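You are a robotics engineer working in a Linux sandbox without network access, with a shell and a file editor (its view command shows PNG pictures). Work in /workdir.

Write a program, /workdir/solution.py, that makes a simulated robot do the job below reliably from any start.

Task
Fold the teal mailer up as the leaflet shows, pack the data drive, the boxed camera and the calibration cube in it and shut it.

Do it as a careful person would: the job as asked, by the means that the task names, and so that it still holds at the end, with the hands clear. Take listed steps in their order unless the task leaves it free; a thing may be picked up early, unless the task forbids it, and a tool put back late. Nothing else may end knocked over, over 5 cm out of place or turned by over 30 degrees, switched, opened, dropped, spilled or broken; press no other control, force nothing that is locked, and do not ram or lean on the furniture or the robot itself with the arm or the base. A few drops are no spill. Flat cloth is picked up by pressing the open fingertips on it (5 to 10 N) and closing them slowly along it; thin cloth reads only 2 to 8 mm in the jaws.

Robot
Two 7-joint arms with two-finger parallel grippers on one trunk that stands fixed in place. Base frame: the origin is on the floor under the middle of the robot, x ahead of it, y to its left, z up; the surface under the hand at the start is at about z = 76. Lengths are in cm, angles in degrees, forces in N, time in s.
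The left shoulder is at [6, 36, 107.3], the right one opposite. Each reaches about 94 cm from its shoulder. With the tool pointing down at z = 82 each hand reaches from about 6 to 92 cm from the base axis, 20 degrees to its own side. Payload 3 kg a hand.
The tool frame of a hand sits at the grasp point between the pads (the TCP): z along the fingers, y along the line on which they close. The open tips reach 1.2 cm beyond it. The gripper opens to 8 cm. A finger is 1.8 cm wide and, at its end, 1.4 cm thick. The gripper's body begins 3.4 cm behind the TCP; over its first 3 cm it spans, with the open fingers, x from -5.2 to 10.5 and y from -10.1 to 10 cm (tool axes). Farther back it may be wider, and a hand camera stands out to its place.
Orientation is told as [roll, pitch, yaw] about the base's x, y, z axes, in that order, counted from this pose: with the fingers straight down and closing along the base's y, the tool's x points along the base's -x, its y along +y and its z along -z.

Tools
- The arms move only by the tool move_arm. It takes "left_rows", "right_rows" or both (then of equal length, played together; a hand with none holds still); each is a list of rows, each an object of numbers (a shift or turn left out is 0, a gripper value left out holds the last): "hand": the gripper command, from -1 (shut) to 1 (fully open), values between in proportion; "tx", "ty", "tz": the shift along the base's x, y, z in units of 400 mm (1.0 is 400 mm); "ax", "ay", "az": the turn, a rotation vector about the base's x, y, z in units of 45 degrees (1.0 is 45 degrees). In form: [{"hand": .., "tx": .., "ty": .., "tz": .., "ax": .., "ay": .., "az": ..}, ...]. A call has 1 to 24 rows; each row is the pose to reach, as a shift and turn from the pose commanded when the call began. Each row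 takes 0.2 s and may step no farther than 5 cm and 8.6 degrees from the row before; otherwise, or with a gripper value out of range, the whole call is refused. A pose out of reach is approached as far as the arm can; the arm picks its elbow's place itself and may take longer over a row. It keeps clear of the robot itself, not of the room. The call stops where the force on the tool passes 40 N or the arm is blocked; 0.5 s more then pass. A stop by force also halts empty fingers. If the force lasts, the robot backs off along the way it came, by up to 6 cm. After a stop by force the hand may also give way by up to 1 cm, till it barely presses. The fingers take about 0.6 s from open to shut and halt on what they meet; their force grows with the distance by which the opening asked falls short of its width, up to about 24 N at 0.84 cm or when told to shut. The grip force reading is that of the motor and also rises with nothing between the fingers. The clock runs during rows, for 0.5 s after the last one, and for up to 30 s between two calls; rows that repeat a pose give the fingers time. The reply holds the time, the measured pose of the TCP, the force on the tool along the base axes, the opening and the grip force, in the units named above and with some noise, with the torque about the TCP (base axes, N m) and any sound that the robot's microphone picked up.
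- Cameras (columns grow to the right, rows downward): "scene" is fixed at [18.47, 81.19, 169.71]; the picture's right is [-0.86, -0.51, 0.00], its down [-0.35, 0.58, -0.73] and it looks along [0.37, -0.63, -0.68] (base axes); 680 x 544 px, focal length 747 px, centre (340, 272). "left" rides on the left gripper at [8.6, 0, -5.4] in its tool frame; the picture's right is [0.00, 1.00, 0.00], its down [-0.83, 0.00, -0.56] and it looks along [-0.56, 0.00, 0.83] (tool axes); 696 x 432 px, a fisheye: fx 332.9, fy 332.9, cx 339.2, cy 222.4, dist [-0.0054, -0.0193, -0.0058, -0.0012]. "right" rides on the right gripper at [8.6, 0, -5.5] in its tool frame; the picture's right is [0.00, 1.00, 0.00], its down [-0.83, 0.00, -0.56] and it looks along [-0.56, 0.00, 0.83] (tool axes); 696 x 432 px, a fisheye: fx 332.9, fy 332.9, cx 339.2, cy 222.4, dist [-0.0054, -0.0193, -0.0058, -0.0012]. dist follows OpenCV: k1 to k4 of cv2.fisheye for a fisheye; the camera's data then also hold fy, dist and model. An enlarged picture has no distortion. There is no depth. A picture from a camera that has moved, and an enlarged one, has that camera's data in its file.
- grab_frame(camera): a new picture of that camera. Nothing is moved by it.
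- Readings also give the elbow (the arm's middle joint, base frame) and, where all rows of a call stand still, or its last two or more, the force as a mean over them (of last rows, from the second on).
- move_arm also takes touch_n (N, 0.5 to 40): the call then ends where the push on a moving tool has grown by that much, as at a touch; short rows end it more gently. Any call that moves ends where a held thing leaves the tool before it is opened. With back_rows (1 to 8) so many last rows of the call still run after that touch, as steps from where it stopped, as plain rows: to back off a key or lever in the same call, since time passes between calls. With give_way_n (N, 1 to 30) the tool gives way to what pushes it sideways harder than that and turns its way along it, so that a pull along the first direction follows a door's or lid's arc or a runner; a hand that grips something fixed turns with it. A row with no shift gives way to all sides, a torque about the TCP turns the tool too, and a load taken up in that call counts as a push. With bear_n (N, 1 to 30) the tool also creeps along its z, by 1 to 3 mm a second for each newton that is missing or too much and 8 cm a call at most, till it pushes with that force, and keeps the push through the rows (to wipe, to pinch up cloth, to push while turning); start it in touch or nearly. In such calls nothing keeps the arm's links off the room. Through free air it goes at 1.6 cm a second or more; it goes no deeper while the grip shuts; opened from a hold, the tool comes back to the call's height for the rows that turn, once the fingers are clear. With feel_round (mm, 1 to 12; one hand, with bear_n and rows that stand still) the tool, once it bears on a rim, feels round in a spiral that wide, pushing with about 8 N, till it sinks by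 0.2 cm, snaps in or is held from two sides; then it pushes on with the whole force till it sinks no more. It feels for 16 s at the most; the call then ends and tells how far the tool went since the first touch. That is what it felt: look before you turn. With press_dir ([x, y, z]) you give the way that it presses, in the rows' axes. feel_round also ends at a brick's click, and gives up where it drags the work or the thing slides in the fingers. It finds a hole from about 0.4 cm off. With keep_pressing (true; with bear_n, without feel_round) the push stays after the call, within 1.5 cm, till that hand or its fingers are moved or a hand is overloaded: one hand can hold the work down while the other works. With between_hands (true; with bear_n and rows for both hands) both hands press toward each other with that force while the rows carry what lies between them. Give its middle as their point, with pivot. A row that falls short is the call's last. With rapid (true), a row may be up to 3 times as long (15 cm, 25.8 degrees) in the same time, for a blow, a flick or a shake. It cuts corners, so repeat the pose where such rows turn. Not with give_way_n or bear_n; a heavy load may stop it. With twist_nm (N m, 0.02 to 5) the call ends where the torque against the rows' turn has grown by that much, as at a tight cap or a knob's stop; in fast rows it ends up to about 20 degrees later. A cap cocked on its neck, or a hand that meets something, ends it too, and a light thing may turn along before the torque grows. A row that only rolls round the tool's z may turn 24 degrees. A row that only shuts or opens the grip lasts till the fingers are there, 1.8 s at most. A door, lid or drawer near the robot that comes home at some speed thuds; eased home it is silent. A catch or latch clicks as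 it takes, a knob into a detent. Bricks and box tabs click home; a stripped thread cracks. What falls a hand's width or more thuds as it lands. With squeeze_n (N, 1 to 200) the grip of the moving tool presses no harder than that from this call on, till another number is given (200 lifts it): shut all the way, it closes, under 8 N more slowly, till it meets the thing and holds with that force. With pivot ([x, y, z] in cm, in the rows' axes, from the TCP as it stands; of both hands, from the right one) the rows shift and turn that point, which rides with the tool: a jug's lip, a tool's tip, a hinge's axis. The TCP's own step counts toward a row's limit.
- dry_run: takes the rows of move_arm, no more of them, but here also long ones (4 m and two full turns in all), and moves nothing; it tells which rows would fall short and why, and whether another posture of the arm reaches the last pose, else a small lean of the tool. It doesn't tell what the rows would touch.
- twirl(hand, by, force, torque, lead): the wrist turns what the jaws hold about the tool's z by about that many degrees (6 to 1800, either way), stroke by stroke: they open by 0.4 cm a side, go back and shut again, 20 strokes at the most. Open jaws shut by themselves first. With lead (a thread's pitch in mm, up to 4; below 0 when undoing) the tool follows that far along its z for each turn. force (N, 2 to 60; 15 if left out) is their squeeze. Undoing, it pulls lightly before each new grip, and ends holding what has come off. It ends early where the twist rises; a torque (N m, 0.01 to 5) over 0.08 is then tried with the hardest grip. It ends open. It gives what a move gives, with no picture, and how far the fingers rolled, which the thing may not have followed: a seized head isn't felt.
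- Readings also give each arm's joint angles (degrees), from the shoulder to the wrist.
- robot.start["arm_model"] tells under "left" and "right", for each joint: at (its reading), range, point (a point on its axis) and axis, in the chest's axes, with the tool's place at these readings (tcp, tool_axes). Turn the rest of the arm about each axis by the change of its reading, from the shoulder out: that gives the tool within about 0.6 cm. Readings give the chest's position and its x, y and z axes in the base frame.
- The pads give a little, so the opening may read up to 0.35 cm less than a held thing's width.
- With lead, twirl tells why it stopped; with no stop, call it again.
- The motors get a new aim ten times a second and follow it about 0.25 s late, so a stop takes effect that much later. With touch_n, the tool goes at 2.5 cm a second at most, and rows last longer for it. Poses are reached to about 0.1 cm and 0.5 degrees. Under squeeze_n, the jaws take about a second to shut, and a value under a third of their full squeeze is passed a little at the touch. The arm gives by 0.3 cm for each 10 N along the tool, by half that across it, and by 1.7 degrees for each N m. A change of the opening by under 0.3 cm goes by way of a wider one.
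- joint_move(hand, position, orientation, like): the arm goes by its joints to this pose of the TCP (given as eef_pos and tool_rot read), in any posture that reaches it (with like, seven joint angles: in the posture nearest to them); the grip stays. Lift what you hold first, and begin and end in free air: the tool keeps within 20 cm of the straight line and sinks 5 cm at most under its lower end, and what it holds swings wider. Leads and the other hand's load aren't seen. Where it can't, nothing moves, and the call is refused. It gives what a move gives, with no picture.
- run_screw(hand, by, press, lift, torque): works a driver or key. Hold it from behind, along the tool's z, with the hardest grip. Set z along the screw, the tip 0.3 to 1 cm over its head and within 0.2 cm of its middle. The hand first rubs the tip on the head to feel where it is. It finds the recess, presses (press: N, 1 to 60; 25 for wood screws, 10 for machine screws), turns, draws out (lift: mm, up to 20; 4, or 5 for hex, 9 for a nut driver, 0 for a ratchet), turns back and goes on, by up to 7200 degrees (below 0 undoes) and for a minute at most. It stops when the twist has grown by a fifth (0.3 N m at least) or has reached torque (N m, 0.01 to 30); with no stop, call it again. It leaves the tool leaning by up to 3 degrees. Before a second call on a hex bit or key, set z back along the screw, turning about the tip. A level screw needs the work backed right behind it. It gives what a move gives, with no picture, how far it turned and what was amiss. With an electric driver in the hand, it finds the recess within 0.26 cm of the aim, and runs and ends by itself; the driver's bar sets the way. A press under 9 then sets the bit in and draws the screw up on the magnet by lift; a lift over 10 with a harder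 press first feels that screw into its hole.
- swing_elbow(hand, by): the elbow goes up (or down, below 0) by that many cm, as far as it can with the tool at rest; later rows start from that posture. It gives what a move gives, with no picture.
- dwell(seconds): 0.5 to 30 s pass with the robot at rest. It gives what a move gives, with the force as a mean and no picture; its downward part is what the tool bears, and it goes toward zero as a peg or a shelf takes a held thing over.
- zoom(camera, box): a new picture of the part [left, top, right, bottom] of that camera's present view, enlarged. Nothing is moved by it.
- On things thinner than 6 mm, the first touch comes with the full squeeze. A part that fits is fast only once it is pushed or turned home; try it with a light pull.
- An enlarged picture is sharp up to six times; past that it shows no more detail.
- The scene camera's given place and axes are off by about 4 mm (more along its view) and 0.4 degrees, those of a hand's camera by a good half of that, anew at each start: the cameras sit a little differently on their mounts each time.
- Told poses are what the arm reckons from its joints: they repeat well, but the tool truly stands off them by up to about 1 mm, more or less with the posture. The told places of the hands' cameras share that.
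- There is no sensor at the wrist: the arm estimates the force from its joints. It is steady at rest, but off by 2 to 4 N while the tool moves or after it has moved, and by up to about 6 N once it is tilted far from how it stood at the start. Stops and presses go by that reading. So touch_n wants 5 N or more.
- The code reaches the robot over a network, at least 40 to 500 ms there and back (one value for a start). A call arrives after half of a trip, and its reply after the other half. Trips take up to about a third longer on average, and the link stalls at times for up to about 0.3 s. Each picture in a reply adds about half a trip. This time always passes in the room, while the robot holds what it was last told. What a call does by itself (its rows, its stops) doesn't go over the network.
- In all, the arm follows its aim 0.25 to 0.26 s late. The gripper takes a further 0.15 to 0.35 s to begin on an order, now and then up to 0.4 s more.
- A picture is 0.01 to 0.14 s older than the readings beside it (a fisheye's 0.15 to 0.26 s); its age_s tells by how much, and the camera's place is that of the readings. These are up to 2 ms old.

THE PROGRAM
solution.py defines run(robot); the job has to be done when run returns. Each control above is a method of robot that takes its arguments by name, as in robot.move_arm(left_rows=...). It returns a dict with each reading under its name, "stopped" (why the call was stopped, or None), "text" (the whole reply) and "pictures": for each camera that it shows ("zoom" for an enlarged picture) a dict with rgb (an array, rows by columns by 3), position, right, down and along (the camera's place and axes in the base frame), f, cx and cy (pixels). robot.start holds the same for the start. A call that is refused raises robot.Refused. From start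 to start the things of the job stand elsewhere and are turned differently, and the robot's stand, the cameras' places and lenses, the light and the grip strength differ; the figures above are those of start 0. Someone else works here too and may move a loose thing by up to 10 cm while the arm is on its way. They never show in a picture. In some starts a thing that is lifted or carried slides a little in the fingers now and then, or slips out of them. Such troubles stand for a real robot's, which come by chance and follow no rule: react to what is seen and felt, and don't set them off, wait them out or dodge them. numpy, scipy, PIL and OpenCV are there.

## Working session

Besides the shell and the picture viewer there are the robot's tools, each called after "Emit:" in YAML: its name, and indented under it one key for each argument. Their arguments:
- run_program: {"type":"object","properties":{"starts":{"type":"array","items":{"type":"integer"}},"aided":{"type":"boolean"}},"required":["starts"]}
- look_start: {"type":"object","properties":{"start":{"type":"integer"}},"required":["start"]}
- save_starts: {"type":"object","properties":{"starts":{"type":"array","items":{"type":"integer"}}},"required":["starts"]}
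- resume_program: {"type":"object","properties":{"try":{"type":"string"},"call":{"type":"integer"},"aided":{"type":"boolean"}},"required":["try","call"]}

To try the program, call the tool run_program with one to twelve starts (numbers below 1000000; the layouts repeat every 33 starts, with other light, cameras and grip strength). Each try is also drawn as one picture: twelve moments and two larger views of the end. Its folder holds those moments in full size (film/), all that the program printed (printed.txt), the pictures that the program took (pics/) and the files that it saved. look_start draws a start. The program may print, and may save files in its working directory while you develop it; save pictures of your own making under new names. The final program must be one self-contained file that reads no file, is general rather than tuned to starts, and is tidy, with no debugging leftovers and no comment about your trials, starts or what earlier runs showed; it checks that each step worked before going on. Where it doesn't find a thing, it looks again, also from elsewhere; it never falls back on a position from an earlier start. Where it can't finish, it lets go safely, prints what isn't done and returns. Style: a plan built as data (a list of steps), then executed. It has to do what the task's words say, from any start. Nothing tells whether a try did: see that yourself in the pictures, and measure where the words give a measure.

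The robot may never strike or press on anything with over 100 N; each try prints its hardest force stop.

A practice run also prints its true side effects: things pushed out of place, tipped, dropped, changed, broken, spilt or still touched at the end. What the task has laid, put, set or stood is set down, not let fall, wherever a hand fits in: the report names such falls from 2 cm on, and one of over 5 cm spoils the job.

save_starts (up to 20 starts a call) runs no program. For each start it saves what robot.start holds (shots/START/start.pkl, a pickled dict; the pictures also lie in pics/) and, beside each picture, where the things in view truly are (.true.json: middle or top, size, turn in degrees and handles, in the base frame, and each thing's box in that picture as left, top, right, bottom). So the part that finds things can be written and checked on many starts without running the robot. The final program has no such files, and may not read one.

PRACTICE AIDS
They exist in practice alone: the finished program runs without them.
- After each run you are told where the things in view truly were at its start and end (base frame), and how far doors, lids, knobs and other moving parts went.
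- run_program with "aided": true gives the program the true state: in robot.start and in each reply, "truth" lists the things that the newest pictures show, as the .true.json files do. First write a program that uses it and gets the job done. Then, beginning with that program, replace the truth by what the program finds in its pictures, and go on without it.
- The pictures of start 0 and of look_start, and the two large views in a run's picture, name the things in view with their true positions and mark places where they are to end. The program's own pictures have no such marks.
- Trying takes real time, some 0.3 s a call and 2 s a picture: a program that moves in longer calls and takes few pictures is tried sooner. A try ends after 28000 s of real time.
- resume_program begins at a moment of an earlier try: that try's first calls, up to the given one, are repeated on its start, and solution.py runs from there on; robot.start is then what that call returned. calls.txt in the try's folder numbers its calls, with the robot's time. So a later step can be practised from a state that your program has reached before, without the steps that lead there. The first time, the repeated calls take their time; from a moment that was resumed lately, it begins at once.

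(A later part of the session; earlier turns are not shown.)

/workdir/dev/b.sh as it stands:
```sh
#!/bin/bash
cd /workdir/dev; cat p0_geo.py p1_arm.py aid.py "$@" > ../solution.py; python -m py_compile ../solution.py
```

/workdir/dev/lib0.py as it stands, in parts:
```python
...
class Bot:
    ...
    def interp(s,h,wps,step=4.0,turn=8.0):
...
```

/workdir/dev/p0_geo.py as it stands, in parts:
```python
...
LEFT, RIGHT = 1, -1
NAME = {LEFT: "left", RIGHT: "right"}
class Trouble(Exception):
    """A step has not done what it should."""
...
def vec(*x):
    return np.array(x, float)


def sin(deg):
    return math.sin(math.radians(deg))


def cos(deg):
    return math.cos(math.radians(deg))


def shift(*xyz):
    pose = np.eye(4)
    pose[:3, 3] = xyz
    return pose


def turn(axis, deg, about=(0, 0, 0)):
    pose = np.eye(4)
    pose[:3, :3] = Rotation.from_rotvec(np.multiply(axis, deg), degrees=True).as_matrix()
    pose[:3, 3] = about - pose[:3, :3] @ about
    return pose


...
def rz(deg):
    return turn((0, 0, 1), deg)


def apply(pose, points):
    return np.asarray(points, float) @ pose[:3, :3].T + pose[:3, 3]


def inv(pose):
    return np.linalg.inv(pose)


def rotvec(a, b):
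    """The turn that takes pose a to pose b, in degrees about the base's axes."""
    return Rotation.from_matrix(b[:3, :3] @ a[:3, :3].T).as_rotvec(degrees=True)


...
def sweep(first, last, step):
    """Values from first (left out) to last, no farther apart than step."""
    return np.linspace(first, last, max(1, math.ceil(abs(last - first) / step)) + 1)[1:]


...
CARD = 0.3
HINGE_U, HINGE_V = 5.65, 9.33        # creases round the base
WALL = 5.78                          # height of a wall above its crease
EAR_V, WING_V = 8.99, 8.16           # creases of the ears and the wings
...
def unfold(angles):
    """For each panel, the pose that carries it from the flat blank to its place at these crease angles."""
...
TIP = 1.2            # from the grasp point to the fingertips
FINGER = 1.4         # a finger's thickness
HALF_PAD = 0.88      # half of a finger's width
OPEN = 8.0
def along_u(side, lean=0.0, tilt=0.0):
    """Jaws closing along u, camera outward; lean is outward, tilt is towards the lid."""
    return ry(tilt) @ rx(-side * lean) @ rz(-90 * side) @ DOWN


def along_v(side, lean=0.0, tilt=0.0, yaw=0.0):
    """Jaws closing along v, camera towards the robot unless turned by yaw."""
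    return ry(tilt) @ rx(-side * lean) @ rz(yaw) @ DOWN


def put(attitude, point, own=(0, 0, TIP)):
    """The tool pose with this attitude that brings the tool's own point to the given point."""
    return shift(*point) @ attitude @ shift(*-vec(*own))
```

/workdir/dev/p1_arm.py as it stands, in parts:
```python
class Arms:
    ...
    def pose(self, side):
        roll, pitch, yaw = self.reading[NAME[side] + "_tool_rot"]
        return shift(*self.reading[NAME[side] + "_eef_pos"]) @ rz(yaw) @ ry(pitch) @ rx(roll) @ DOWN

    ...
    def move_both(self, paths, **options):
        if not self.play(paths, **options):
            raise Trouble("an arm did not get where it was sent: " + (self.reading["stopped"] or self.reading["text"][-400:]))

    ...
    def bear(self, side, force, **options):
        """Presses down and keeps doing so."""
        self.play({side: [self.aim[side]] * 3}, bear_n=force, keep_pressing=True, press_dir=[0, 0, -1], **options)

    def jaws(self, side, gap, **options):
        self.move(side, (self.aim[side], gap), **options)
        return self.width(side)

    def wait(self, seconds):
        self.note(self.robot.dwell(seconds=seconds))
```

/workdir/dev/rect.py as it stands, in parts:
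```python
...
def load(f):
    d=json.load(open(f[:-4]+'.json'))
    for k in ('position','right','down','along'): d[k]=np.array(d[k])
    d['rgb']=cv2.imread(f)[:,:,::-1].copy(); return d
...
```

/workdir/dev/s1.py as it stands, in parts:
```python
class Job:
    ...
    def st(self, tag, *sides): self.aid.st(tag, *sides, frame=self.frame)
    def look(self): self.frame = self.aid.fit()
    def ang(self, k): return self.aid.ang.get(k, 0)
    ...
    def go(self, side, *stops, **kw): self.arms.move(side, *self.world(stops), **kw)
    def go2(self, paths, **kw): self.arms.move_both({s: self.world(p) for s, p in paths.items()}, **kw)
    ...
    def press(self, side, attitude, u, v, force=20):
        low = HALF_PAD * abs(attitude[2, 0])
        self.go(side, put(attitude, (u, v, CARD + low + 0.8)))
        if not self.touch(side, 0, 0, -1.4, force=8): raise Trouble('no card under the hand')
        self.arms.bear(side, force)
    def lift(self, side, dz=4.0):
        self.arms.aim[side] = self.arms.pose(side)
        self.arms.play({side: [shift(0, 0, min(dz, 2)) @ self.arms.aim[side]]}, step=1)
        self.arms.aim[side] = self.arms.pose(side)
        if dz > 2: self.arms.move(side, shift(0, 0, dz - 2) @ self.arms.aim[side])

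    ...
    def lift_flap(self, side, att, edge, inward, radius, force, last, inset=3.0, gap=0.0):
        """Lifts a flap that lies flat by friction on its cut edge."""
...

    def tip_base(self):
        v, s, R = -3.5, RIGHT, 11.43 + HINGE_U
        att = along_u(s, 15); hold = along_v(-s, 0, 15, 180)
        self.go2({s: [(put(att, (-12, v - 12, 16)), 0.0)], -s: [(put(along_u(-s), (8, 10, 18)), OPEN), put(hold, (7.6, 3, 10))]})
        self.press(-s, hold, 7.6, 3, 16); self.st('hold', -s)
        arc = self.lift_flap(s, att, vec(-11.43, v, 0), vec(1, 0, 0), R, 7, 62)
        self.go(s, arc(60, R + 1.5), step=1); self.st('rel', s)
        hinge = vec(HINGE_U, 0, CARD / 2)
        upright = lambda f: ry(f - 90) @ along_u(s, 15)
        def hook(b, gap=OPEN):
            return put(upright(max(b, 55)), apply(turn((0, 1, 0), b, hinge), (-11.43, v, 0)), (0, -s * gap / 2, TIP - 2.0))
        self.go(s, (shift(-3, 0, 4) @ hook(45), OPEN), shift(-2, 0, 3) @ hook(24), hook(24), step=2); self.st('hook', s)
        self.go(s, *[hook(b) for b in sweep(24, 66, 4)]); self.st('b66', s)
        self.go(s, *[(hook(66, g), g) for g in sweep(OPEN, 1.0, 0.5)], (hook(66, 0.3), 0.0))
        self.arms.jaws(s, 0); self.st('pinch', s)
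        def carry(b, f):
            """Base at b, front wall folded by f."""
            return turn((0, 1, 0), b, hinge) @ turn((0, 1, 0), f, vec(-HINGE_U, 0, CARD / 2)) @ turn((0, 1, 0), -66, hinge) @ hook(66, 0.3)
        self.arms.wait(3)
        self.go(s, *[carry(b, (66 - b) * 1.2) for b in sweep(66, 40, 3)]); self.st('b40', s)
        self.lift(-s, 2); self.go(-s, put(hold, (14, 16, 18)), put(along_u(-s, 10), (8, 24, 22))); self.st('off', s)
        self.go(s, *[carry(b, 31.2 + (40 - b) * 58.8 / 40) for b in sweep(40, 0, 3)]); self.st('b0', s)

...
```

Emit:
run_program:
  starts: [0]
  aided: true

```text
start 0: the program ran to its end; ended at 35 s after 12 calls; force stops 0; side effects: none; picture: runs/034_start0/film.png
truly, at the start (base frame, cm): teal mailer middle [54.8, 1.2, 76.1], turned -105.0 degrees; data drive middle [54.7, -36.3, 77.3], turned -25.0 degrees; teal mailer inside top [55.1, 1.1, 76.3], turned -105.0 degrees; boxed camera middle [57.4, -29.3, 77.7], turned -18.0 degrees; calibration cube middle [52.2, -42.8, 77.8], turned -9.0 degrees; teal mailer left outer wall middle [58.0, 13.0, 76.1], turned to -0.0 degrees (shut 90.0, open 0.0); teal mailer left back ear middle [65.9, 10.0, 76.1], turned to 0.0 degrees (shut 90.0, open 0.0); teal mailer left wall top middle [58.9, 16.1, 76.1], turned to 0.0 degrees (shut 90.0, open 0.0); teal mailer left inner wall middle [59.7, 19.2, 76.1], turned to 0.0 degrees (shut 90.0, open 0.0); teal mailer left front ear middle [49.7, 14.5, 76.1], turned to -0.0 degrees (shut 90.0, open 0.0); teal mailer back wall middle [63.0, -1.1, 76.1], turned to -0.0 degrees (shut 90.0, open 0.0); teal mailer left lid wing middle [73.9, 6.6, 76.1], turned to 0.0 degrees (shut 90.0, open 0.0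); teal mailer front wall middle [46.5, 3.5, 76.1], turned to 0.0 degrees (shut 90.0, open 0.0); teal mailer lid middle [71.1, -3.3, 76.1], turned to -0.0 degrees (shut 90.0, open 0.0); post tray middle [54.7, -36.3, 76.6], turned -21.0 degrees; teal mailer right back ear middle [59.8, -12.1, 76.1], turned to 0.0 degrees (shut 90.0, open 0.0)
truly, at the end (base frame, cm): teal mailer middle [54.8, 1.2, 76.1], turned -105.0 degrees; data drive middle [54.7, -36.3, 77.3], turned -25.0 degrees; teal mailer inside top [55.1, 1.1, 76.3], turned -105.0 degrees; boxed camera middle [57.4, -29.3, 77.7], turned -18.0 degrees; teal mailer left back ear middle [65.9, 10.0, 76.1], turned to 0.0 degrees (shut 90.0, open 0.0); teal mailer right front ear middle [43.6, -7.6, 76.1], turned to -0.0 degrees (shut 90.0, open 0.0); teal mailer left wall top middle [58.9, 16.1, 76.1], turned to 0.0 degrees (shut 90.0, open 0.0); teal mailer left outer wall middle [58.0, 13.0, 76.1], turned to -0.0 degrees (shut 90.0, open 0.0); teal mailer left inner wall middle [59.7, 19.2, 76.1], turned to 0.0 degrees (shut 90.0, open 0.0); teal mailer left lid wing middle [73.9, 6.6, 76.1], turned to 0.0 degrees (shut 90.0, open 0.0); teal mailer right wall top middle [50.6, -13.7, 76.1], turned to 0.0 degrees (shut 90.0, open 0.0); teal mailer right inner wall middle [49.8, -16.8, 76.1], turned to 0.0 degrees (shut 90.0, open 0.0); teal mailer right outer wall middle [51.5, -10.6, 76.1], turned to -0.0 degrees (shut 90.0, open 0.0); teal mailer back wall middle [63.0, -1.1, 76.1], turned to -0.0 degrees (shut 90.0, open 0.0); teal mailer left front ear middle [49.7, 14.5, 76.1], turned to -0.0 degrees (shut 90.0, open 0.0); teal mailer front wall middle [46.5, 3.5, 76.1], turned to 0.0 degrees (shut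 90.0, open 0.0)
truly, parts that move: teal mailer left outer wall turns from 90 (shut) to 0 (open) degrees: -0 at the start, -0 to -0 on the way, -0 at the end; teal mailer left back ear turns from 90 (shut) to 0 (open) degrees: 0 at the start, 0 to 0 on the way, 0 at the end; teal mailer left wall top turns from 90 (shut) to 0 (open) degrees: 0 at the start, 0 to 0 on the way, 0 at the end; teal mailer left inner wall turns from 90 (shut) to 0 (open) degrees: 0 at the start, 0 to 0 on the way, 0 at the end; teal mailer left front ear turns from 90 (shut) to 0 (open) degrees: -0 at the start, -0 to -0 on the way, -0 at the end; teal mailer back wall turns from 90 (shut) to 0 (open) degrees: -0 at the start, -0 to -0 on the way, -0 at the end; teal mailer left lid wing turns from 90 (shut) to 0 (open) degrees: 0 at the start, 0 to 0 on the way, 0 at the end; teal mailer front wall turns from 90 (shut) to 0 (open) degrees: 0 at the start, 0 to 0 on the way, 0 at the end
there l [28.62, 34.7, 130.89] [-6, 30, 25, 106, 11, 47, -97] r [8.7, -34.12, 139.81] [40, -9, -2, 160, 28, 18, -63]
swung l [32.09, 47.51, 123.09] [-39, 54, 66, 104, -36, 53, -68] r [8.7, -34.12, 139.81] [40, -9, -2, 160, 28, 18, -63]

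right_wrist_torque: [-0.02, -0.06, 0.13]
right_grip_width: 8.01
right_grip_force: 0.0
right_joint angles: [40.2, -8.9, -2.3, 160.2, 28.0, 18.4, -62.6]
right_elbow: [8.7, -34.12, 139.81]
chest position: [-0.0, 0.01, 107.3]
chest axes: [[1.0, 0.0001, 0.0], [-0.0001, 1.0, -0.0001], [0.0, 0.0001, 1.0]]
swung l [32.21, 47.48, 123.11] [-39, 54, 66, 104, -36, 53, -68] r [-4.5, -16.59, 131.38] [-40, -43, 81, 154, 77, 51, -94]
ght_wrist_torque: [-0.05, -0.12, 0.1]
right_grip_width: 8.01
right_grip_force: 0.1
right_joint angles: [-39.7, -42.8, 80.6, 154.3, 77.3, 51.4, -93.6]
right_elbow: [-4.5, -16.59, 131.38]
chest position: [-0.01, 0.01, 107.3]
chest axes: [[1.0, 0.0, 0.0001], [0.0, 1.0, -0.0001], [-0.0001, 0.0001, 1.0]]
moved l [37.5, 38.7, 115.31] [-17, 67, 55, 87, -40, 49, -63] r [1.29, -9.82, 126.21] [-63, -48, 112, 140, 93, 46, -96]
still l [37.51, 38.81, 115.39] [-17, 67, 55, 87, -40, 48, -63] r [1.29, -9.82, 126.21] [-63, -48, 112, 140, 93, 46, -96]
back l [32.11, 47.5, 123.21] [-39, 54, 66, 104, -36, 53, -68] r [-4.09, -17.19, 132.01] [-39, -41, 80, 154, 77, 50, -93]
like l [27.99, 32.69, 131.21] [3, 29, 16, 105, 17, 48, -101] r [-4.19, -17.1, 131.89] [-39, -41, 80, 154, 76, 50, -93]
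like l [27.99, 32.69, 131.21] [3, 29, 16, 105, 17, 48, -100] r [7.99, -33.1, 139.81] [27, -9, 12, 160, 34, 19, -67]
moved l [33.69, 27.38, 122.41] [13, 48, 15, 89, 13, 42, -92] r [19.89, -25.0, 134.71] [31, 18, 15, 146, 39, 4, -68]
back l [28.12, 33.01, 131.2] [2, 29, 17, 106, 16, 47, -100] r [7.9, -33.11, 139.8] [26, -9, 12, 160, 34, 20, -67]
```

```bash
cd /workdir/dev; cat > kin.py <<'E'
import pickle, json
from p0_geo import *
M = pickle.load(open('../shots/0/start.pkl','rb'))['arm_model']
def fk(side, q):
    m = M[NAME[side]]; T = shift(0,0,107.3); Ts = []
    for i in range(7):
        T = T @ turn(m['axis'][i], q[i]-m['at'][i], vec(*m['point'][i])); Ts.append(T)
    E = np.eye(4); E[:3,:3] = np.array(m['tool_axes']).T; E[:3,3] = m['tcp']
    P = [apply(Ts[i], m['point'][i]) for i in range(7)]
    return T @ E, P, [Ts[i][:3,:3] @ m['axis'][i] for i in range(7)]
def ik(side, pose, q0=None, swing=0.0):
    m = M[NAME[side]]; lo, hi = np.array(m['range']).T
    def res(q):
        T, P, _ = fk(side, q); n = np.cross(P[4]-P[0], (0,0,1)); n /= np.linalg.norm(n)
        return np.r_[(T-pose)[:3,3], rotvec(T, pose)*0.3, 0.03*((P[3]-P[0]) @ n + side*swing)]
    best = None
    for q7 in ([None] if q0 is not None else [-120,0,100]):
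        q = np.array(q0 if q7 is None else [side*20,20,0,110,0,50,q7], float)
        r = optimize.least_squares(res, np.clip(q, lo+1, hi-1), bounds=(lo,hi), xtol=1e-4, ftol=1e-4, max_nfev=40)
        if best is None or r.cost < best.cost: best = r
        if r.cost < 1e-3: break
    return best.x, np.linalg.norm(best.fun[:6])
def balls(side, q):
    T, P, A = fk(side, q); z = T[:3,2]; out = []
    fore = A[4] * np.sign(A[4] @ (P[4]-P[3])); e = P[4] - 38.4*fore
    for k in np.linspace(0,1,9): out.append((e + k*(P[4]-e), 6.0))
    for k in np.linspace(0.45,1,5):
        out.append((e + k*(P[4]-e) + 7*A[5]*SGN[side], 5.0))
    out.append((P[3], 7))
    top = T[:3,3] - 20.7*z
    for k in np.linspace(0,1,3): out.append((P[4] + k*(top-P[4]), 5.5))
    for d in (12,16,24,26): out.append((T[:3,3]-d*z, 4.8))
    return np.array([o[0] for o in out]), np.array([o[1] for o in out])
SGN = {1:-1, -1:-1}
def clear(ql, qr):
    a, ra = balls(1, ql); b, rb = balls(-1, qr)
    return (np.linalg.norm(a[:,None]-b[None], axis=2) - ra[:,None] - rb[None]).min()
def reach(side, pose):
    top = pose[:3,3] - 20.7*pose[:3,2]; d = top - vec(6,36*side,107.3); z = pose[:3,2]
    r = d - (d@z)*z; w = top - 8.8*r/np.linalg.norm(r)
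    return 71.8 - np.linalg.norm(w - vec(6,36*side,107.3))
YAW=[-15.41,-30.71,4.87,-23.28,1.01,-30.18,4.56,-24.89,-5.11,4.74,-7.3,3.88,4.12,9.5,-38.35,1.33,-7.63,18.09,0.29,-30.47]
def truth(n):
    T={}
    for cam in ('scene','left','right'):
        for t in json.load(open(f'../shots/{n}/pics/000_{cam}.true.json'))['things']: T[t['name']]=t
    return T
def frame(n): return shift(*truth(n)['teal mailer']['centre'][:2],76) @ rz(YAW[n])
def pair(F, poses):
    q = {s: ik(s, F @ p) for s, p in poses.items()}
    return clear(q[1][0], q[-1][0]), min(reach(s, F@p) for s,p in poses.items()), max(v[1] for v in q.values())
E
cat > k1.py <<'E'
from kin import *
F=frame(0)
qr=[43.3,16.2,2.6,139.1,29.4,13.3,-56.8]
ql,e=ik(1,F@shift(8.27,2.94,1.65)@along_v(1,0,15,180)); print(ql.round(),e,fk(1,ql)[1][3])
for a in (1,-1):
  for b in (1,-1):
    SGN[1]=a;SGN[-1]=b; print(a,b,clear(ql,qr).round(1))
print(fk(1,M['left']['at'])[2][5],fk(-1,M['right']['at'])[2][5])
E
python k1.py
```

```text
[  30.   52.   -0.   81.    4.   61. -168.] 1.3474319649892904e-07 [ 32.02648694  21.08126862 120.20128842]
1 1 6.3
1 -1 6.3
-1 1 0.8
-1 -1 0.8
[4.166e-01 9.091e-01 6.000e-04] [-4.610e-02  9.989e-01 -1.000e-04]
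```

```bash
cd /workdir/dev; cat > k1.py <<'E'
from kin import *
hinge=vec(HINGE_U,0,.15)
for n in range(20):
    F=frame(n); out=f'{n:2d} {F[0,3]:.0f},{F[1,3]:.0f},{YAW[n]:4.0f}'
    for s in (-1,1):
        hold=put(along_u(-s,25),(13.6,-s*4,.67)); cs=[];rs=[]
        for b,tl in ((25,0),(55,0),(55,-35)):
            p=put(along_u(s,20,tl),apply(turn((0,1,0),b,hinge),(-12.8,s*3,0)))
            c,r,e=pair(F,{s:p,-s:hold}); cs.append(round(c)); rs.append(r)
        out+=f' | near {NAME[s]:5s} {cs} reach {min(rs):.0f}'
    print(out)
E
time python k1.py
```

```text
 0 55,1, -15 | near right [10, 5, 10] reach 9 | near left  [14, 13, 13] reach 17
 1 46,27, -31 | near right [9, 4, 6] reach 14 | near left  [19, 18, 23] reach 14
 2 60,11,   5 | near right [11, 6, 11] reach 12 | near left  [13, 14, 16] reach 2
 3 59,30, -23 | near right [5, -1, 1] reach 7 | near left  [20, 18, 23] reach 1
 4 56,30,   1 | near right [10, 5, 10] reach 9 | near left  [18, 18, 21] reach -3
 5 55,12, -30 | near right [7, 2, 3] reach 10 | near left  [15, 16, 19] reach 17
 6 43,12,   5 | near right [13, 8, 13] reach 28 | near left  [12, 12, 15] reach 16
 7 62,13, -25 | near right [5, 1, 5] reach 4 | near left  [17, 17, 20] reach 9
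 8 54,16,  -5 | near right [11, 6, 10] reach 17 | near left  [14, 15, 16] reach 8
 9 64,15,   5 | near right [10, 6, 10] reach 9 | near left  [16, 16, 18] reach -2
10 57,10,  -7 | near right [10, 6, 9] reach 12 | near left  [14, 14, 15] reach 9
11 58,20,   4 | near right [11, 6, 11] reach 15 | near left  [16, 16, 18] reach -0
12 66,30,   4 | near right [7, 4, 8] reach 1 | near left  [18, 19, 21] reach -13
13 59,15,  10 | near right [11, 7, 11] reach 15 | near left  [16, 16, 18] reach -0
14 59,15, -38 | near right [3, -2, -1] reach 5 | near left  [18, 18, 22] reach 14
15 49,12,   1 | near right [12, 7, 13] reach 22 | near left  [13, 13, 16] reach 12
16 60,7,  -8 | near right [10, 5, 10] reach 9 | near left  [14, 14, 15] reach 8
17 59,5,  18 | near right [12, 8, 12] reach 15 | near left  [10, 10, 9] reach 2
18 56,12,   0 | near right [11, 6, 11] reach 15 | near left  [13, 14, 16] reach 7
19 52,9, -30 | near right [8, 3, 4] reach 12 | near left  [14, 14, 17] reach 21
real	0m8.106s
user	0m8.253s
sys	0m0.044s
```

```bash
cd /workdir/dev; python - <<'E'
s=open('s1.py').read()
i=s.index('    def tip_base')
new='''    def reach(self, side, pose):
        pose = self.frame @ pose; z = pose[:3, 2]
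        d = pose[:3, 3] - 20.7 * z - vec(6, 36 * side, 107.3); r = d - (d @ z) * z
        return 71.8 - np.linalg.norm(d - 8.8 * r / np.linalg.norm(r))

    def park(self, side):
        return put(along_u(side, 10), (-2, side * 27, 22))

    def tip_base(self):
        s = LEFT if self.reach(RIGHT, put(along_u(RIGHT, 25), (13.6, -4, 0.6))) > 1.5 else RIGHT
        self.near = s
        v, R = s * 2.8, 11.43 + HINGE_U
        lean = 15 if s == LEFT else 22
        att = along_u(s, lean); hold = along_u(-s, 25)
        self.go2({s: [(put(att, (-12, s * 16, 16)), 0.0)], -s: [(put(hold, (12, -s * 10, 14)), OPEN)]})
        self.press(-s, hold, 13.6, -s * (3 if s == LEFT else 5), 18); self.st('hold', -s)
        arc = self.lift_flap(s, att, vec(-11.43, v, 0), vec(1, 0, 0), R, 7, 55)
        self.go(s, arc(54, R + 1.5), step=1); self.st('rel', s)
        hinge = vec(HINGE_U, 0, CARD / 2); top = 57
        def hook(b, gap=OPEN):
            return put(along_u(s, lean, top - 90), apply(turn((0, 1, 0), b, hinge), (-11.43, v, 0)), (0, -s * gap / 2, TIP - 2.2))
        self.go(s, (shift(-3, 0, 4) @ hook(45), OPEN), shift(-2, 0, 3) @ hook(20), hook(20), step=2); self.st('hook', s)
        self.go(s, *[hook(b) for b in sweep(20, top, 4)]); self.st('top', s, -s)
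        self.go(s, *[(hook(top, g), g) for g in sweep(OPEN, 1.0, 0.5)], (hook(top, 0.3), 0.0))
        self.arms.jaws(s, 0); self.st('pinch', s)
        def carry(b, f):
            """Base at b, front wall folded by f."""
            return turn((0, 1, 0), b, hinge) @ turn((0, 1, 0), f, vec(-HINGE_U, 0, CARD / 2)) @ turn((0, 1, 0), -top, hinge) @ hook(top, 0.3)
        self.arms.wait(3)
        self.go(s, *[carry(b, (top - b) * 1.4) for b in sweep(top, top - 20, 3)]); self.st('mid', s)
        self.lift(-s, 2); self.go(-s, put(hold, (14, -s * 18, 12)), self.park(-s)); self.st('off', s)
        self.go(s, *[carry(b, 90 - b * 62 / (top - 20)) for b in sweep(top - 20, 0, 3)]); self.st('b0', s)

    def drag(self, goal):
        s = self.near
        grip = shift(0, 0, 0.3) @ self.at(s); self.frame = goal
        self.go(s, grip, step=1.0, swing=2.5); self.st('drag', s)
        self.go(s, shift(0, 0, -0.3) @ grip)
        self.arms.jaws(s, 8); self.lift(s, 8); self.go2({s: [self.park(s)], -s: [self.park(-s)]}); self.st('free')

    def hold_chain(self, side):
        att = along_u(side, 8)
        self.go(side, (put(att, (0, side * 19, 14)), OPEN)); self.press(side, att, 0, side * 18.2, 20); self.st('hold', side)

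    def overfold(self, s, att, hinge, sense, radius, v, first, last, dwell=5):
        """The trailing finger of the open jaws pushes a flap round its crease (along v)."""
        own = att[:3, :3].T @ vec(-sense * OPEN / 2, 0, 0) + vec(0, 0, TIP)
        def at(a):
            reach = radius - 1.9 * min(1, max(0, (a - 60) / 30))
            drop = 1.9 * (1 - min(1, max(0, (a - 60) / 30))) if a < 90 else 0
            r = radius if a < 90 else radius - 1.9
            drop = 1.9 if a < 90 else 0
            return put(att, (hinge - sense * (r * cos(a) + 0.15 * sin(a)), v, 0.15 + r * sin(a) - 0.15 * cos(a) - drop), own)
        self.go(s, (shift(0, 0, 7) @ at(first), OPEN), at(first), step=3)
        for a, b in ((first, 90), (90, 120), (120, last)):
            self.go(s, *[at(x) for x in sweep(a, b, min(6, 100 / radius))]); self.st(f'o{b}', s, -s)
        self.arms.wait(dwell)
        self.go(s, *[at(x) for x in sweep(last, 70, 8)]); self.lift(s, 5); self.st('rel', s)

    def walls(self):
        self.look(); self.hold_chain(RIGHT)
        self.overfold(LEFT, along_u(LEFT, 8), -HINGE_U, 1, WALL, -3.5, 30, 150)
        self.look()
        self.go(LEFT, put(along_u(LEFT, 8), (5, 3, 20)))
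        self.overfold(LEFT, along_u(LEFT, 8), HINGE_U, -1, 21.85, -1, 15, 148)
'''
open('s1.py','w').write(s[:i]+new)
E
cat > t1.py <<'E'
def run(robot):
    j = Job(robot)
    try:
        j.tip_base(); j.drag(shift(53, 7, 76)); j.walls()
    except (Trouble, robot.Refused) as e: print('TROUBLE', str(e)[-250:]); j.st('end', LEFT, RIGHT)
E
./b.sh s1.py t1.py
```

```text
(no output)
```

Emit:
run_program:
  starts: [0]
  aided: true

```text
start 0: the program ran to its end; ended at 95 s after 45 calls; force stops 0; side effects: mailer right inner is still touched; picture: runs/035_start0/film.png
truly, at the start (base frame, cm): teal mailer middle [54.8, 1.2, 76.1], turned -105.0 degrees; data drive middle [54.7, -36.3, 77.3], turned -25.0 degrees; teal mailer inside top [55.1, 1.1, 76.3], turned -105.0 degrees; boxed camera middle [57.4, -29.3, 77.7], turned -18.0 degrees; calibration cube middle [52.2, -42.8, 77.8], turned -9.0 degrees; teal mailer left outer wall middle [58.0, 13.0, 76.1], turned to -0.0 degrees (shut 90.0, open 0.0); teal mailer left back ear middle [65.9, 10.0, 76.1], turned to 0.0 degrees (shut 90.0, open 0.0); teal mailer left wall top middle [58.9, 16.1, 76.1], turned to 0.0 degrees (shut 90.0, open 0.0); teal mailer left inner wall middle [59.7, 19.2, 76.1], turned to 0.0 degrees (shut 90.0, open 0.0); teal mailer left front ear middle [49.7, 14.5, 76.1], turned to -0.0 degrees (shut 90.0, open 0.0); teal mailer back wall middle [63.0, -1.1, 76.1], turned to -0.0 degrees (shut 90.0, open 0.0); teal mailer left lid wing middle [73.9, 6.6, 76.1], turned to 0.0 degrees (shut 90.0, open 0.0); teal mailer front wall middle [46.5, 3.5, 76.1], turned to 0.0 degrees (shut 90.0, open 0.0); teal mailer lid middle [71.1, -3.3, 76.1], turned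 to -0.0 degrees (shut 90.0, open 0.0); post tray middle [54.7, -36.3, 76.6], turned -21.0 degrees; teal mailer right back ear middle [59.8, -12.1, 76.1], turned to 0.0 degrees (shut 90.0, open 0.0)
truly, at the end (base frame, cm): teal mailer middle [55.0, 1.2, 76.2], turned -106.0 degrees; data drive middle [54.7, -36.3, 77.3], turned -25.0 degrees; teal mailer inside top [55.4, 1.1, 76.3], turned -106.0 degrees; boxed camera middle [57.4, -29.3, 77.7], turned -18.0 degrees; teal mailer right inner wall middle [49.8, -16.7, 76.1], turned to 0.2 degrees (shut 90.0, open 0.0); teal mailer right wall top middle [50.7, -13.7, 76.1], turned to -0.2 degrees (shut 90.0, open 0.0); teal mailer right outer wall middle [51.6, -10.6, 76.1], turned to -0.0 degrees (shut 90.0, open 0.0); teal mailer tuck flap middle [78.4, -5.5, 81.0], turned to 0.1 degrees (shut 90.0, open 0.0); teal mailer right back ear middle [59.8, -12.1, 76.8], turned to 0.1 degrees (shut 90.0, open 0.0); teal mailer lid middle [70.9, -3.4, 79.0], turned to 0.1 degrees (shut 90.0, open 0.0); teal mailer right front ear middle [43.7, -7.5, 76.2], turned to 0.0 degrees (shut 90.0, open 0.0); teal mailer right lid wing middle [68.2, -13.3, 79.0], turned to 0.2 degrees (shut 90.0, open 0.0); teal mailer left lid wing middle [73.9, 6.5, 79.0], turned to 0.1 degrees (shut 90.0, open 0.0); teal mailer back wall middle [63.1, -1.1, 76.9], turned to 14.3 degrees (shut 90.0, open 0.0); teal mailer front wall middle [46.8, 3.6, 76.2], turned to 0.3 degrees (shut 90.0, open 0.0); post tray middle [54.7, -36.3, 76.6], turned -21.0 degrees
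truly, parts that move: teal mailer left outer wall turns from 90 (shut) to 0 (open) degrees: -0 at the start, -0 to 1.8 on the way, 0.7 at the end; teal mailer left back ear turns from 90 (shut) to 0 (open) degrees: 0 at the start, 0 to 0 on the way, 0 at the end; teal mailer left wall top turns from 90 (shut) to 0 (open) degrees: 0 at the start, 0 to 0 on the way, -0 at the end; teal mailer left inner wall turns from 90 (shut) to 0 (open) degrees: 0 at the start, 0 to 0 on the way, -0 at the end; teal mailer left front ear turns from 90 (shut) to 0 (open) degrees: -0 at the start, -0 to -0 on the way, 0 at the end; teal mailer back wall turns from 90 (shut) to 0 (open) degrees: -0 at the start, -0 to 52.6 on the way, 14.3 at the end; teal mailer left lid wing turns from 90 (shut) to 0 (open) degrees: 0 at the start, 0 to 0.1 on the way, 0.1 at the end; teal mailer front wall turns from 90 (shut) to 0 (open) degrees: 0 at the start, 0 to 7.9 on the way, 0.3 at the end
hold R[13.64 -3.53  1.75] F[-6. -3. 19.] g8.0 |  | d0.02,0.01,-0.0
edge  [-0.5 -0.8 0.02] [-0.3 -1.8 0.07] [-0.1 -2.2 0.10] [0.1 0.2 0.13] [0.3 3.0 0.09] [0.5 4.0 0.07]
a20 L[-11.27   2.92   7.2 ] F[-6.  1. -1.] g0.0 R[13.89 -3.49  1.75] F[ 1. -1. 18.] g8.0 | F=7 B=17 | d0.53,0.11,-0.1 tilt17
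last L[-4.81  2.9  15.5 ] F[-6.  1.  3.] g0.0 R[13.93 -3.5   1.76] F[ 2. -1. 18.] g8.0 | F=8 B=53 Ro=2 | d2.58,0.08,-0.3 tilt53
rel L[-5.81  2.81 16.27] F[ 3.  1. -0.] g0.0 | B=15 Ro=2 | d0.47,0.09,-0.2 tilt15
hook L[-6.81  2.53  7.08] F[-7.  1.  0.] g8.0 | B=9 Lo=2 Ro?2 | d0.56,0.17,-1.1 tilt9
top L[ 0.17  2.52 15.74] F[ 1.  1. -2.] g8.0 R[14.03 -3.52  1.75] F[ 3. -1. 17.] g7.9 | B=13 Lo=2 Ro=2 | d0.63,0.12,-0.7 tilt13
pinch L[-3.03  2.51 13.62] F[ 0.  0. -2.] g0.0 | B=13 Lo=2 Ro=2 | d0.63,0.12,-0.7 tilt13
mid L[-5.35  2.55 11.28] F[ 1. -1. -1.] g0.0 | B=13 Lo=2 Ro=2 | d0.63,0.12,-0.7 tilt13
off L[-5.33  2.53 11.26] F[ 3. -1. -0.] g0.0 | B=14 Lo=1 Ro=1 | d0.41,0.06,-0.8 tilt14
b0 L[-5.56  2.58  4.89] F[ 1.  1. -0.] g0.0 | B=14 Lo=1 Ro=1 | d0.34,0.04,-0.7 tilt11
drag L[-5.51  2.52  5.23] F[ 4. -3. -3.] g0.0 | B=14 | d1.98,-5.80,-16.2
free | B=14 | d1.97,-5.84,-16.0
hold R[  0.01 -18.34   1.55] F[-4. -3. 20.] g8.0 | B=14 | d-0.00,0.08,-0.1
o90 L[-1.9  -3.31  5.21] F[ 2. -1. -3.] g8.0 R[  0.02 -18.33   1.55] F[-4. -3. 20.] g8.0 | B=14 | d0.00,0.08,-0.1
o120 L[ 0.07 -3.29  4.85] F[ 0. -0. -2.] g8.0 R[  0.03 -18.33   1.55] F[-4. -4. 20.] g8.0 | B=14 | d0.00,0.08,-0.1
o150 L[ 1.56 -3.3   3.42] F[ 1. -1. -2.] g8.0 R[  0.03 -18.33   1.55] F[-4. -4. 20.] g8.0 | B=14 | d0.00,0.08,-0.1
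rel L[-3.82 -3.34  9.85] F[ 3. -2. -2.] g8.0 | B=14 | d0.00,0.08,-0.1
TROUBLE 4.7, 12.5, 142.0, 7.3, 9.1, -60.1]
right_elbow: [25.91, -30.62, 132.61]
left joints allow a turn about the tool's z of: [130.0, -200.0]
chest position: [-0.04, 0.02, 107.3]
chest axes: [[1.0, 0.0, 0.0005], [0.0, 1.0, -0.0001], [-0.0005, 0.0001, 1.0]]
end L[22.04 -0.62 12.37] F[ 1. -2.  0.] g8.0 R[  0.06 -18.4    1.55] F[-4. -3. 20.] g8.0 | B=14 | d-0.01,-0.00,0.0
```

```bash
cd /workdir/dev; python - <<'E'
s=open('p1_arm.py').read()
s=s.replace('''            raise Trouble("an arm did not get where it was sent: " + (self.reading["stopped"] or self.reading["text"][-400:]))''','''            reasons = [line for line in self.reading["text"].splitlines() if "reach" in line]
            raise Trouble(self.reading["stopped"] or " ".join(reasons) or "an arm did not get where it was sent")''')
open('p1_arm.py','w').write(s)
s=open('s1.py').read()
s=s.replace("13.6, -s * (3","14.2, -s * (3").replace("(13.6, -4, 0.6)","(14.2, -4, 0.6)").replace("top = 57","top = 66").replace("self.arms.wait(3)","self.arms.wait(8)")
s=s.replace("along_u(s, lean, top - 90)","along_u(s, lean, -24)")
s=s.replace("R, 7, 55)","R, 7, 60)").replace("arc(54, R + 1.5)","arc(59, R + 1.5)")
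s=s.replace("shift(-2, 0, 3) @ hook(20), hook(20), step=2)","shift(-2.5, 0, 4) @ hook(12), shift(-1, 0, 0) @ hook(12), hook(12), step=2)").replace("sweep(20, top, 4)","sweep(12, top, 4)")
s=s.replace("21.85, -1, 15, 148","21.85, -1, 20, 148")
open('s1.py','w').write(s)
E
cat > k1.py <<'E'
from kin import *
F=shift(53,7,76)
for p in (put(along_u(1,8),(22.8,-1,4)),put(along_u(1,8),(22.8,-1,11))):
    print(pair(F,{1:F@inv(F)@p,-1:put(along_u(-1,8),(0,-18.2,.4))}), ik(1,F@p)[0].round())
E
python k1.py; ./b.sh s1.py t1.py
```

```text
(np.float64(12.576826292167432), np.float64(5.48993269047412), np.float64(5.032831235710036e-10)) [ 22.  55.  -0.  72.  10.  50. -74.]
(np.float64(14.363961888785227), np.float64(5.7592816229059025), np.float64(5.032831235710036e-10)) [ 22.  49.  -0.  74.   9.  55. -73.]
```

Emit:
run_program:
  starts: [0]
  aided: true

```text
start 0: the program ran to its end; ended at 122 s after 52 calls; force stops 0; side effects: mailer right inner is still touched; picture: runs/036_start0/film.png
truly, at the start (base frame, cm): teal mailer middle [54.8, 1.2, 76.1], turned -105.0 degrees; data drive middle [54.7, -36.3, 77.3], turned -25.0 degrees; teal mailer inside top [55.1, 1.1, 76.3], turned -105.0 degrees; boxed camera middle [57.4, -29.3, 77.7], turned -18.0 degrees; calibration cube middle [52.2, -42.8, 77.8], turned -9.0 degrees; teal mailer left outer wall middle [58.0, 13.0, 76.1], turned to -0.0 degrees (shut 90.0, open 0.0); teal mailer left back ear middle [65.9, 10.0, 76.1], turned to 0.0 degrees (shut 90.0, open 0.0); teal mailer left wall top middle [58.9, 16.1, 76.1], turned to 0.0 degrees (shut 90.0, open 0.0); teal mailer left inner wall middle [59.7, 19.2, 76.1], turned to 0.0 degrees (shut 90.0, open 0.0); teal mailer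 left front ear middle [49.7, 14.5, 76.1], turned to -0.0 degrees (shut 90.0, open 0.0); teal mailer back wall middle [63.0, -1.1, 76.1], turned to -0.0 degrees (shut 90.0, open 0.0); teal mailer left lid wing middle [73.9, 6.6, 76.1], turned to 0.0 degrees (shut 90.0, open 0.0); teal mailer front wall middle [46.5, 3.5, 76.1], turned to 0.0 degrees (shut 90.0, open 0.0); teal mailer lid middle [71.1, -3.3, 76.1], turned to -0.0 degrees (shut 90.0, open 0.0); post tray middle [54.7, -36.3, 76.6], turned -21.0 degrees; teal mailer right back ear middle [59.8, -12.1, 76.1], turned to 0.0 degrees (shut 90.0, open 0.0)
truly, at the end (base frame, cm): teal mailer middle [55.2, 7.2, 76.2], turned -91.0 degrees; data drive middle [54.7, -36.3, 77.3], turned -25.0 degrees; teal mailer inside top [55.6, 7.2, 76.3], turned -91.0 degrees; boxed camera middle [57.4, -29.3, 77.7], turned -18.0 degrees; teal mailer right inner wall middle [54.8, -11.5, 76.1], turned to 0.5 degrees (shut 90.0, open 0.0); teal mailer right wall top middle [54.9, -8.3, 76.1], turned to -0.4 degrees (shut 90.0, open 0.0); teal mailer tuck flap middle [64.0, 7.0, 95.2], turned to 1.5 degrees (shut 90.0, open 0.0); teal mailer right outer wall middle [54.9, -5.0, 76.2], turned to -0.0 degrees (shut 90.0, open 0.0); teal mailer right back ear middle [61.2, -4.4, 78.8], turned to -1.1 degrees (shut 90.0, open 0.0); teal mailer right front ear middle [48.9, -4.1, 78.9], turned to -1.0 degrees (shut 90.0, open 0.0); teal mailer lid middle [62.9, 7.0, 87.3], turned to 3.5 degrees (shut 90.0, open 0.0); teal mailer right lid wing middle [62.7, -3.3, 87.4], turned to 0.2 degrees (shut 90.0, open 0.0); teal mailer left lid wing middle [63.1, 17.4, 87.4], turned to 0.1 degrees (shut 90.0, open 0.0); teal mailer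 back wall middle [61.5, 7.1, 79.0], turned to 78.0 degrees (shut 90.0, open 0.0); teal mailer front wall middle [49.2, 7.3, 79.0], turned to 82.6 degrees (shut 90.0, open 0.0); post tray middle [54.7, -36.3, 76.6], turned -21.0 degrees
truly, parts that move: teal mailer left outer wall turns from 90 (shut) to 0 (open) degrees: -0 at the start, -0 to 0.6 on the way, 0 at the end; teal mailer left back ear turns from 90 (shut) to 0 (open) degrees: 0 at the start, 0 to 0.1 on the way, 0.1 at the end; teal mailer left wall top turns from 90 (shut) to 0 (open) degrees: 0 at the start, 0 to 0 on the way, -0 at the end; teal mailer left inner wall turns from 90 (shut) to 0 (open) degrees: 0 at the start, 0 to 0 on the way, -0 at the end; teal mailer left front ear turns from 90 (shut) to 0 (open) degrees: -0 at the start, -11.9 to -0 on the way, -1 at the end; teal mailer back wall turns from 90 (shut) to 0 (open) degrees: -0 at the start, -0 to 113.5 on the way, 78 at the end; teal mailer left lid wing turns from 90 (shut) to 0 (open) degrees: 0 at the start, 0 to 0.1 on the way, 0.1 at the end; teal mailer front wall turns from 90 (shut) to 0 (open) degrees: 0 at the start, 0 to 142.1 on the way, 82.6 at the end
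hold R[14.22 -3.51  1.75] F[-5. -4. 18.] g8.0 |  | d0.02,0.01,-0.0
edge  [-0.5 -0.8 0.09] [-0.3 -0.5 0.12] [-0.1 -1.9 0.04] [0.1 -0.9 0.08] [0.3 0.4 0.12] [0.5 4.0 0.08]
a20 L[-11.33   2.84   7.2 ] F[-5.  3. -2.] g0.0 R[14.47 -3.49  1.73] F[ 1. -1. 18.] g8.0 | F=7 B=17 | d0.53,0.08,-0.1 tilt17
last L[-3.55  2.83 16.34] F[-5.  1.  4.] g0.0 R[14.48 -3.49  1.74] F[ 2. -1. 17.] g8.0 | F=8 B=58 Ro=1 | d2.96,0.09,-0.3 tilt58
rel L[-4.58  2.78 17.22] F[ 2. -0. -2.] g0.0 | B=18 Ro=1 | d0.53,0.11,-0.1 tilt18
hook L[-7.06  2.46  4.28] F[ 0.  0. -3.] g8.0 | B=18 Ro?1 | d0.53,0.08,-0.1 tilt18
top L[ 2.08  2.51 16.18] F[-1. -0. -2.] g8.0 R[14.49 -3.48  1.74] F[ 0. -1. 18.] g8.0 | F=3 B=61 Ro=1 | d3.28,0.08,-0.3 tilt62
pinch L[-1.39  2.5  14.61] F[-0.  0. -2.] g0.3 | F=4 B=62 | d3.26,0.07,-0.0 tilt62
mid L[-3.92  2.48 12.63] F[6. 0. 1.] g0.3 | F=26 B=43 | d1.83,0.09,-0.3 tilt44
off L[-4.05  2.56 12.66] F[ 3.  0. -0.] g0.3 | F=29 B=43 | d1.54,0.13,0.0 tilt44
b0 L[-6.06  2.54  5.04] F[ 2. -0.  7.] g0.3 | F=89 B=29 | d-0.29,0.14,0.1
drag L[-6.09  2.67  5.04] F[ 0. -2.  3.] g0.3 | F=89 B=28 | d-0.35,0.28,0.2
free | F?49 B?28 | d2.00,0.20,-1.1 tilt28
hold R[  0.04 -18.32   1.6 ] F[-7. -4. 19.] g8.0 | F=49 B=28 | d-0.52,-0.00,1.2
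o90 L[-1.9  -3.26  5.14] F[-3. -0. -3.] g8.0 R[  0.16 -18.29   1.58] F[-4. -1. 20.] g8.0 | F=90 B=28 | d-0.18,0.05,0.5 tilt1
o120 L[-0.01 -3.27  4.72] F[-3.  2. -2.] g8.0 R[  0.26 -18.3    1.58] F[-3. -2. 19.] g8.0 | F=117 B=28 | d0.17,0.00,-0.0 tilt1
o150 L[ 1.41 -3.32  3.86] F[-7.  2.  9.] g8.0 R[  0.31 -18.28   1.58] F[-1. -1. 18.] g8.0 | F=139 B=28 Lfe=-4 Rfe=-4 | d0.35,0.01,-0.6
rel L[-3.82 -3.28  9.81] F[ 2. -1. -2.] g8.0 | F=83 B=28 Lfe=-1 Rfe=-1 | d0.35,0.01,-0.6
o90 L[ 1.91 -0.87 21.31] F[ 4. -1. -2.] g8.0 R[  0.13 -18.27   1.58] F[-0. -1. 20.] g8.0 | F=83 B=83 Lid=9 Lfe?-1 T=2 Rfe=-1 | d-0.11,0.01,0.4
o120 L[-8.18 -0.82 18.7 ] F[ 2. -2. -1.] g8.0 R[  0.13 -18.27   1.57] F[-1. -1. 20.] g8.0 | F=83 B=114 Lid=8 Lfe?-1 T=2 Rfe=-1 | d-0.11,0.01,0.4
o148 L[-15.15  -0.88  12.11] F[ 5. -2. -1.] g8.0 R[  0.13 -18.26   1.57] F[-1. -1. 21.] g8.0 | F=83 B?114 Lid=15 Lfe=-1 Rbe=-2 T=2 Rfe=-1 | d-0.12,0.00,0.4
rel L[ 9.27 -0.83 24.91] F[ 2.  0. -4.] g8.0 | F=83 B=78 Lid=4 Lfe?-1 Rbe=-1 T=2 Rfe=-1 | d-0.11,0.01,0.4
```

```bash
cd /workdir/dev; cat >> s1.py <<'E'

    def ear(self, s, end, last=162):
        """end: -1 front, 1 back"""
        wall = 'back' if end > 0 else 'front'
        hinge = apply(unfold({wall: min(90, self.ang(wall) + 3)})[wall], (end * (HINGE_U + 3.3), s * EAR_V, CARD / 2))
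        hinge[2] = 2.5
        def at(a):
            out, normal = vec(-end * sin(a), s * cos(a), 0), vec(end * cos(a), s * sin(a), 0)
            if end > 0:
                past = np.interp(a, (90, 125), (0, 1))
                att = rz(s * min(a, 90)) @ along_u(s, np.interp(a, (0, 90, 150), (18, 20, 28)))
                return put(att, hinge + (3.0 + 1.3 * past) * out + 0.15 * normal + vec(0, 0, 0.5), (-HALF_PAD, s * OPEN / 2, TIP)), OPEN
            corner = np.interp(a, (80, 100), (-HALF_PAD, HALF_PAD))
            return put(along_v(s), hinge + np.interp(a, (0, 80, 100, 130), (3.6, 4.6, 3.4, 4.3)) * out + 0.15 * normal, (corner, -s * FINGER, TIP)), 0.0
        p, g = at(-14)
        self.go(s, (shift(0, s * 3, 7) @ p, g), shift(0, s * 3, 0) @ p, p, step=3); self.st('at', s)
        for a, b in ((-14, 45), (45, 90), (90, 130), (130, last)):
            self.go(s, *[at(x) for x in sweep(a, b, 6)]); self.st(f'e{b}', s)
        self.arms.wait(5)
        self.go(s, *[at(x) for x in sweep(last, 110, 10)])
        self.go(s, shift(-1, 0, 5) @ self.at(s)); self.st('rel', s)
        self.go(s, put(along_v(s), (-4, s * 16, 14)))
E
cat > t2.py <<'E'
def run(robot):
    j = Job(robot)
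    try:
        j.arms.bear(RIGHT, 20); j.look()
        j.go(LEFT, put(along_u(LEFT), (8, 14, 28)), j.park(LEFT)); j.look(); j.st('start')
        j.ear(LEFT, 1); j.look(); j.ear(LEFT, -1)
    except (Trouble, robot.Refused) as e: print('TROUBLE', str(e)[-250:]); j.st('end', LEFT, RIGHT)
E
./b.sh s1.py t2.py
```

```text
(no output)
```

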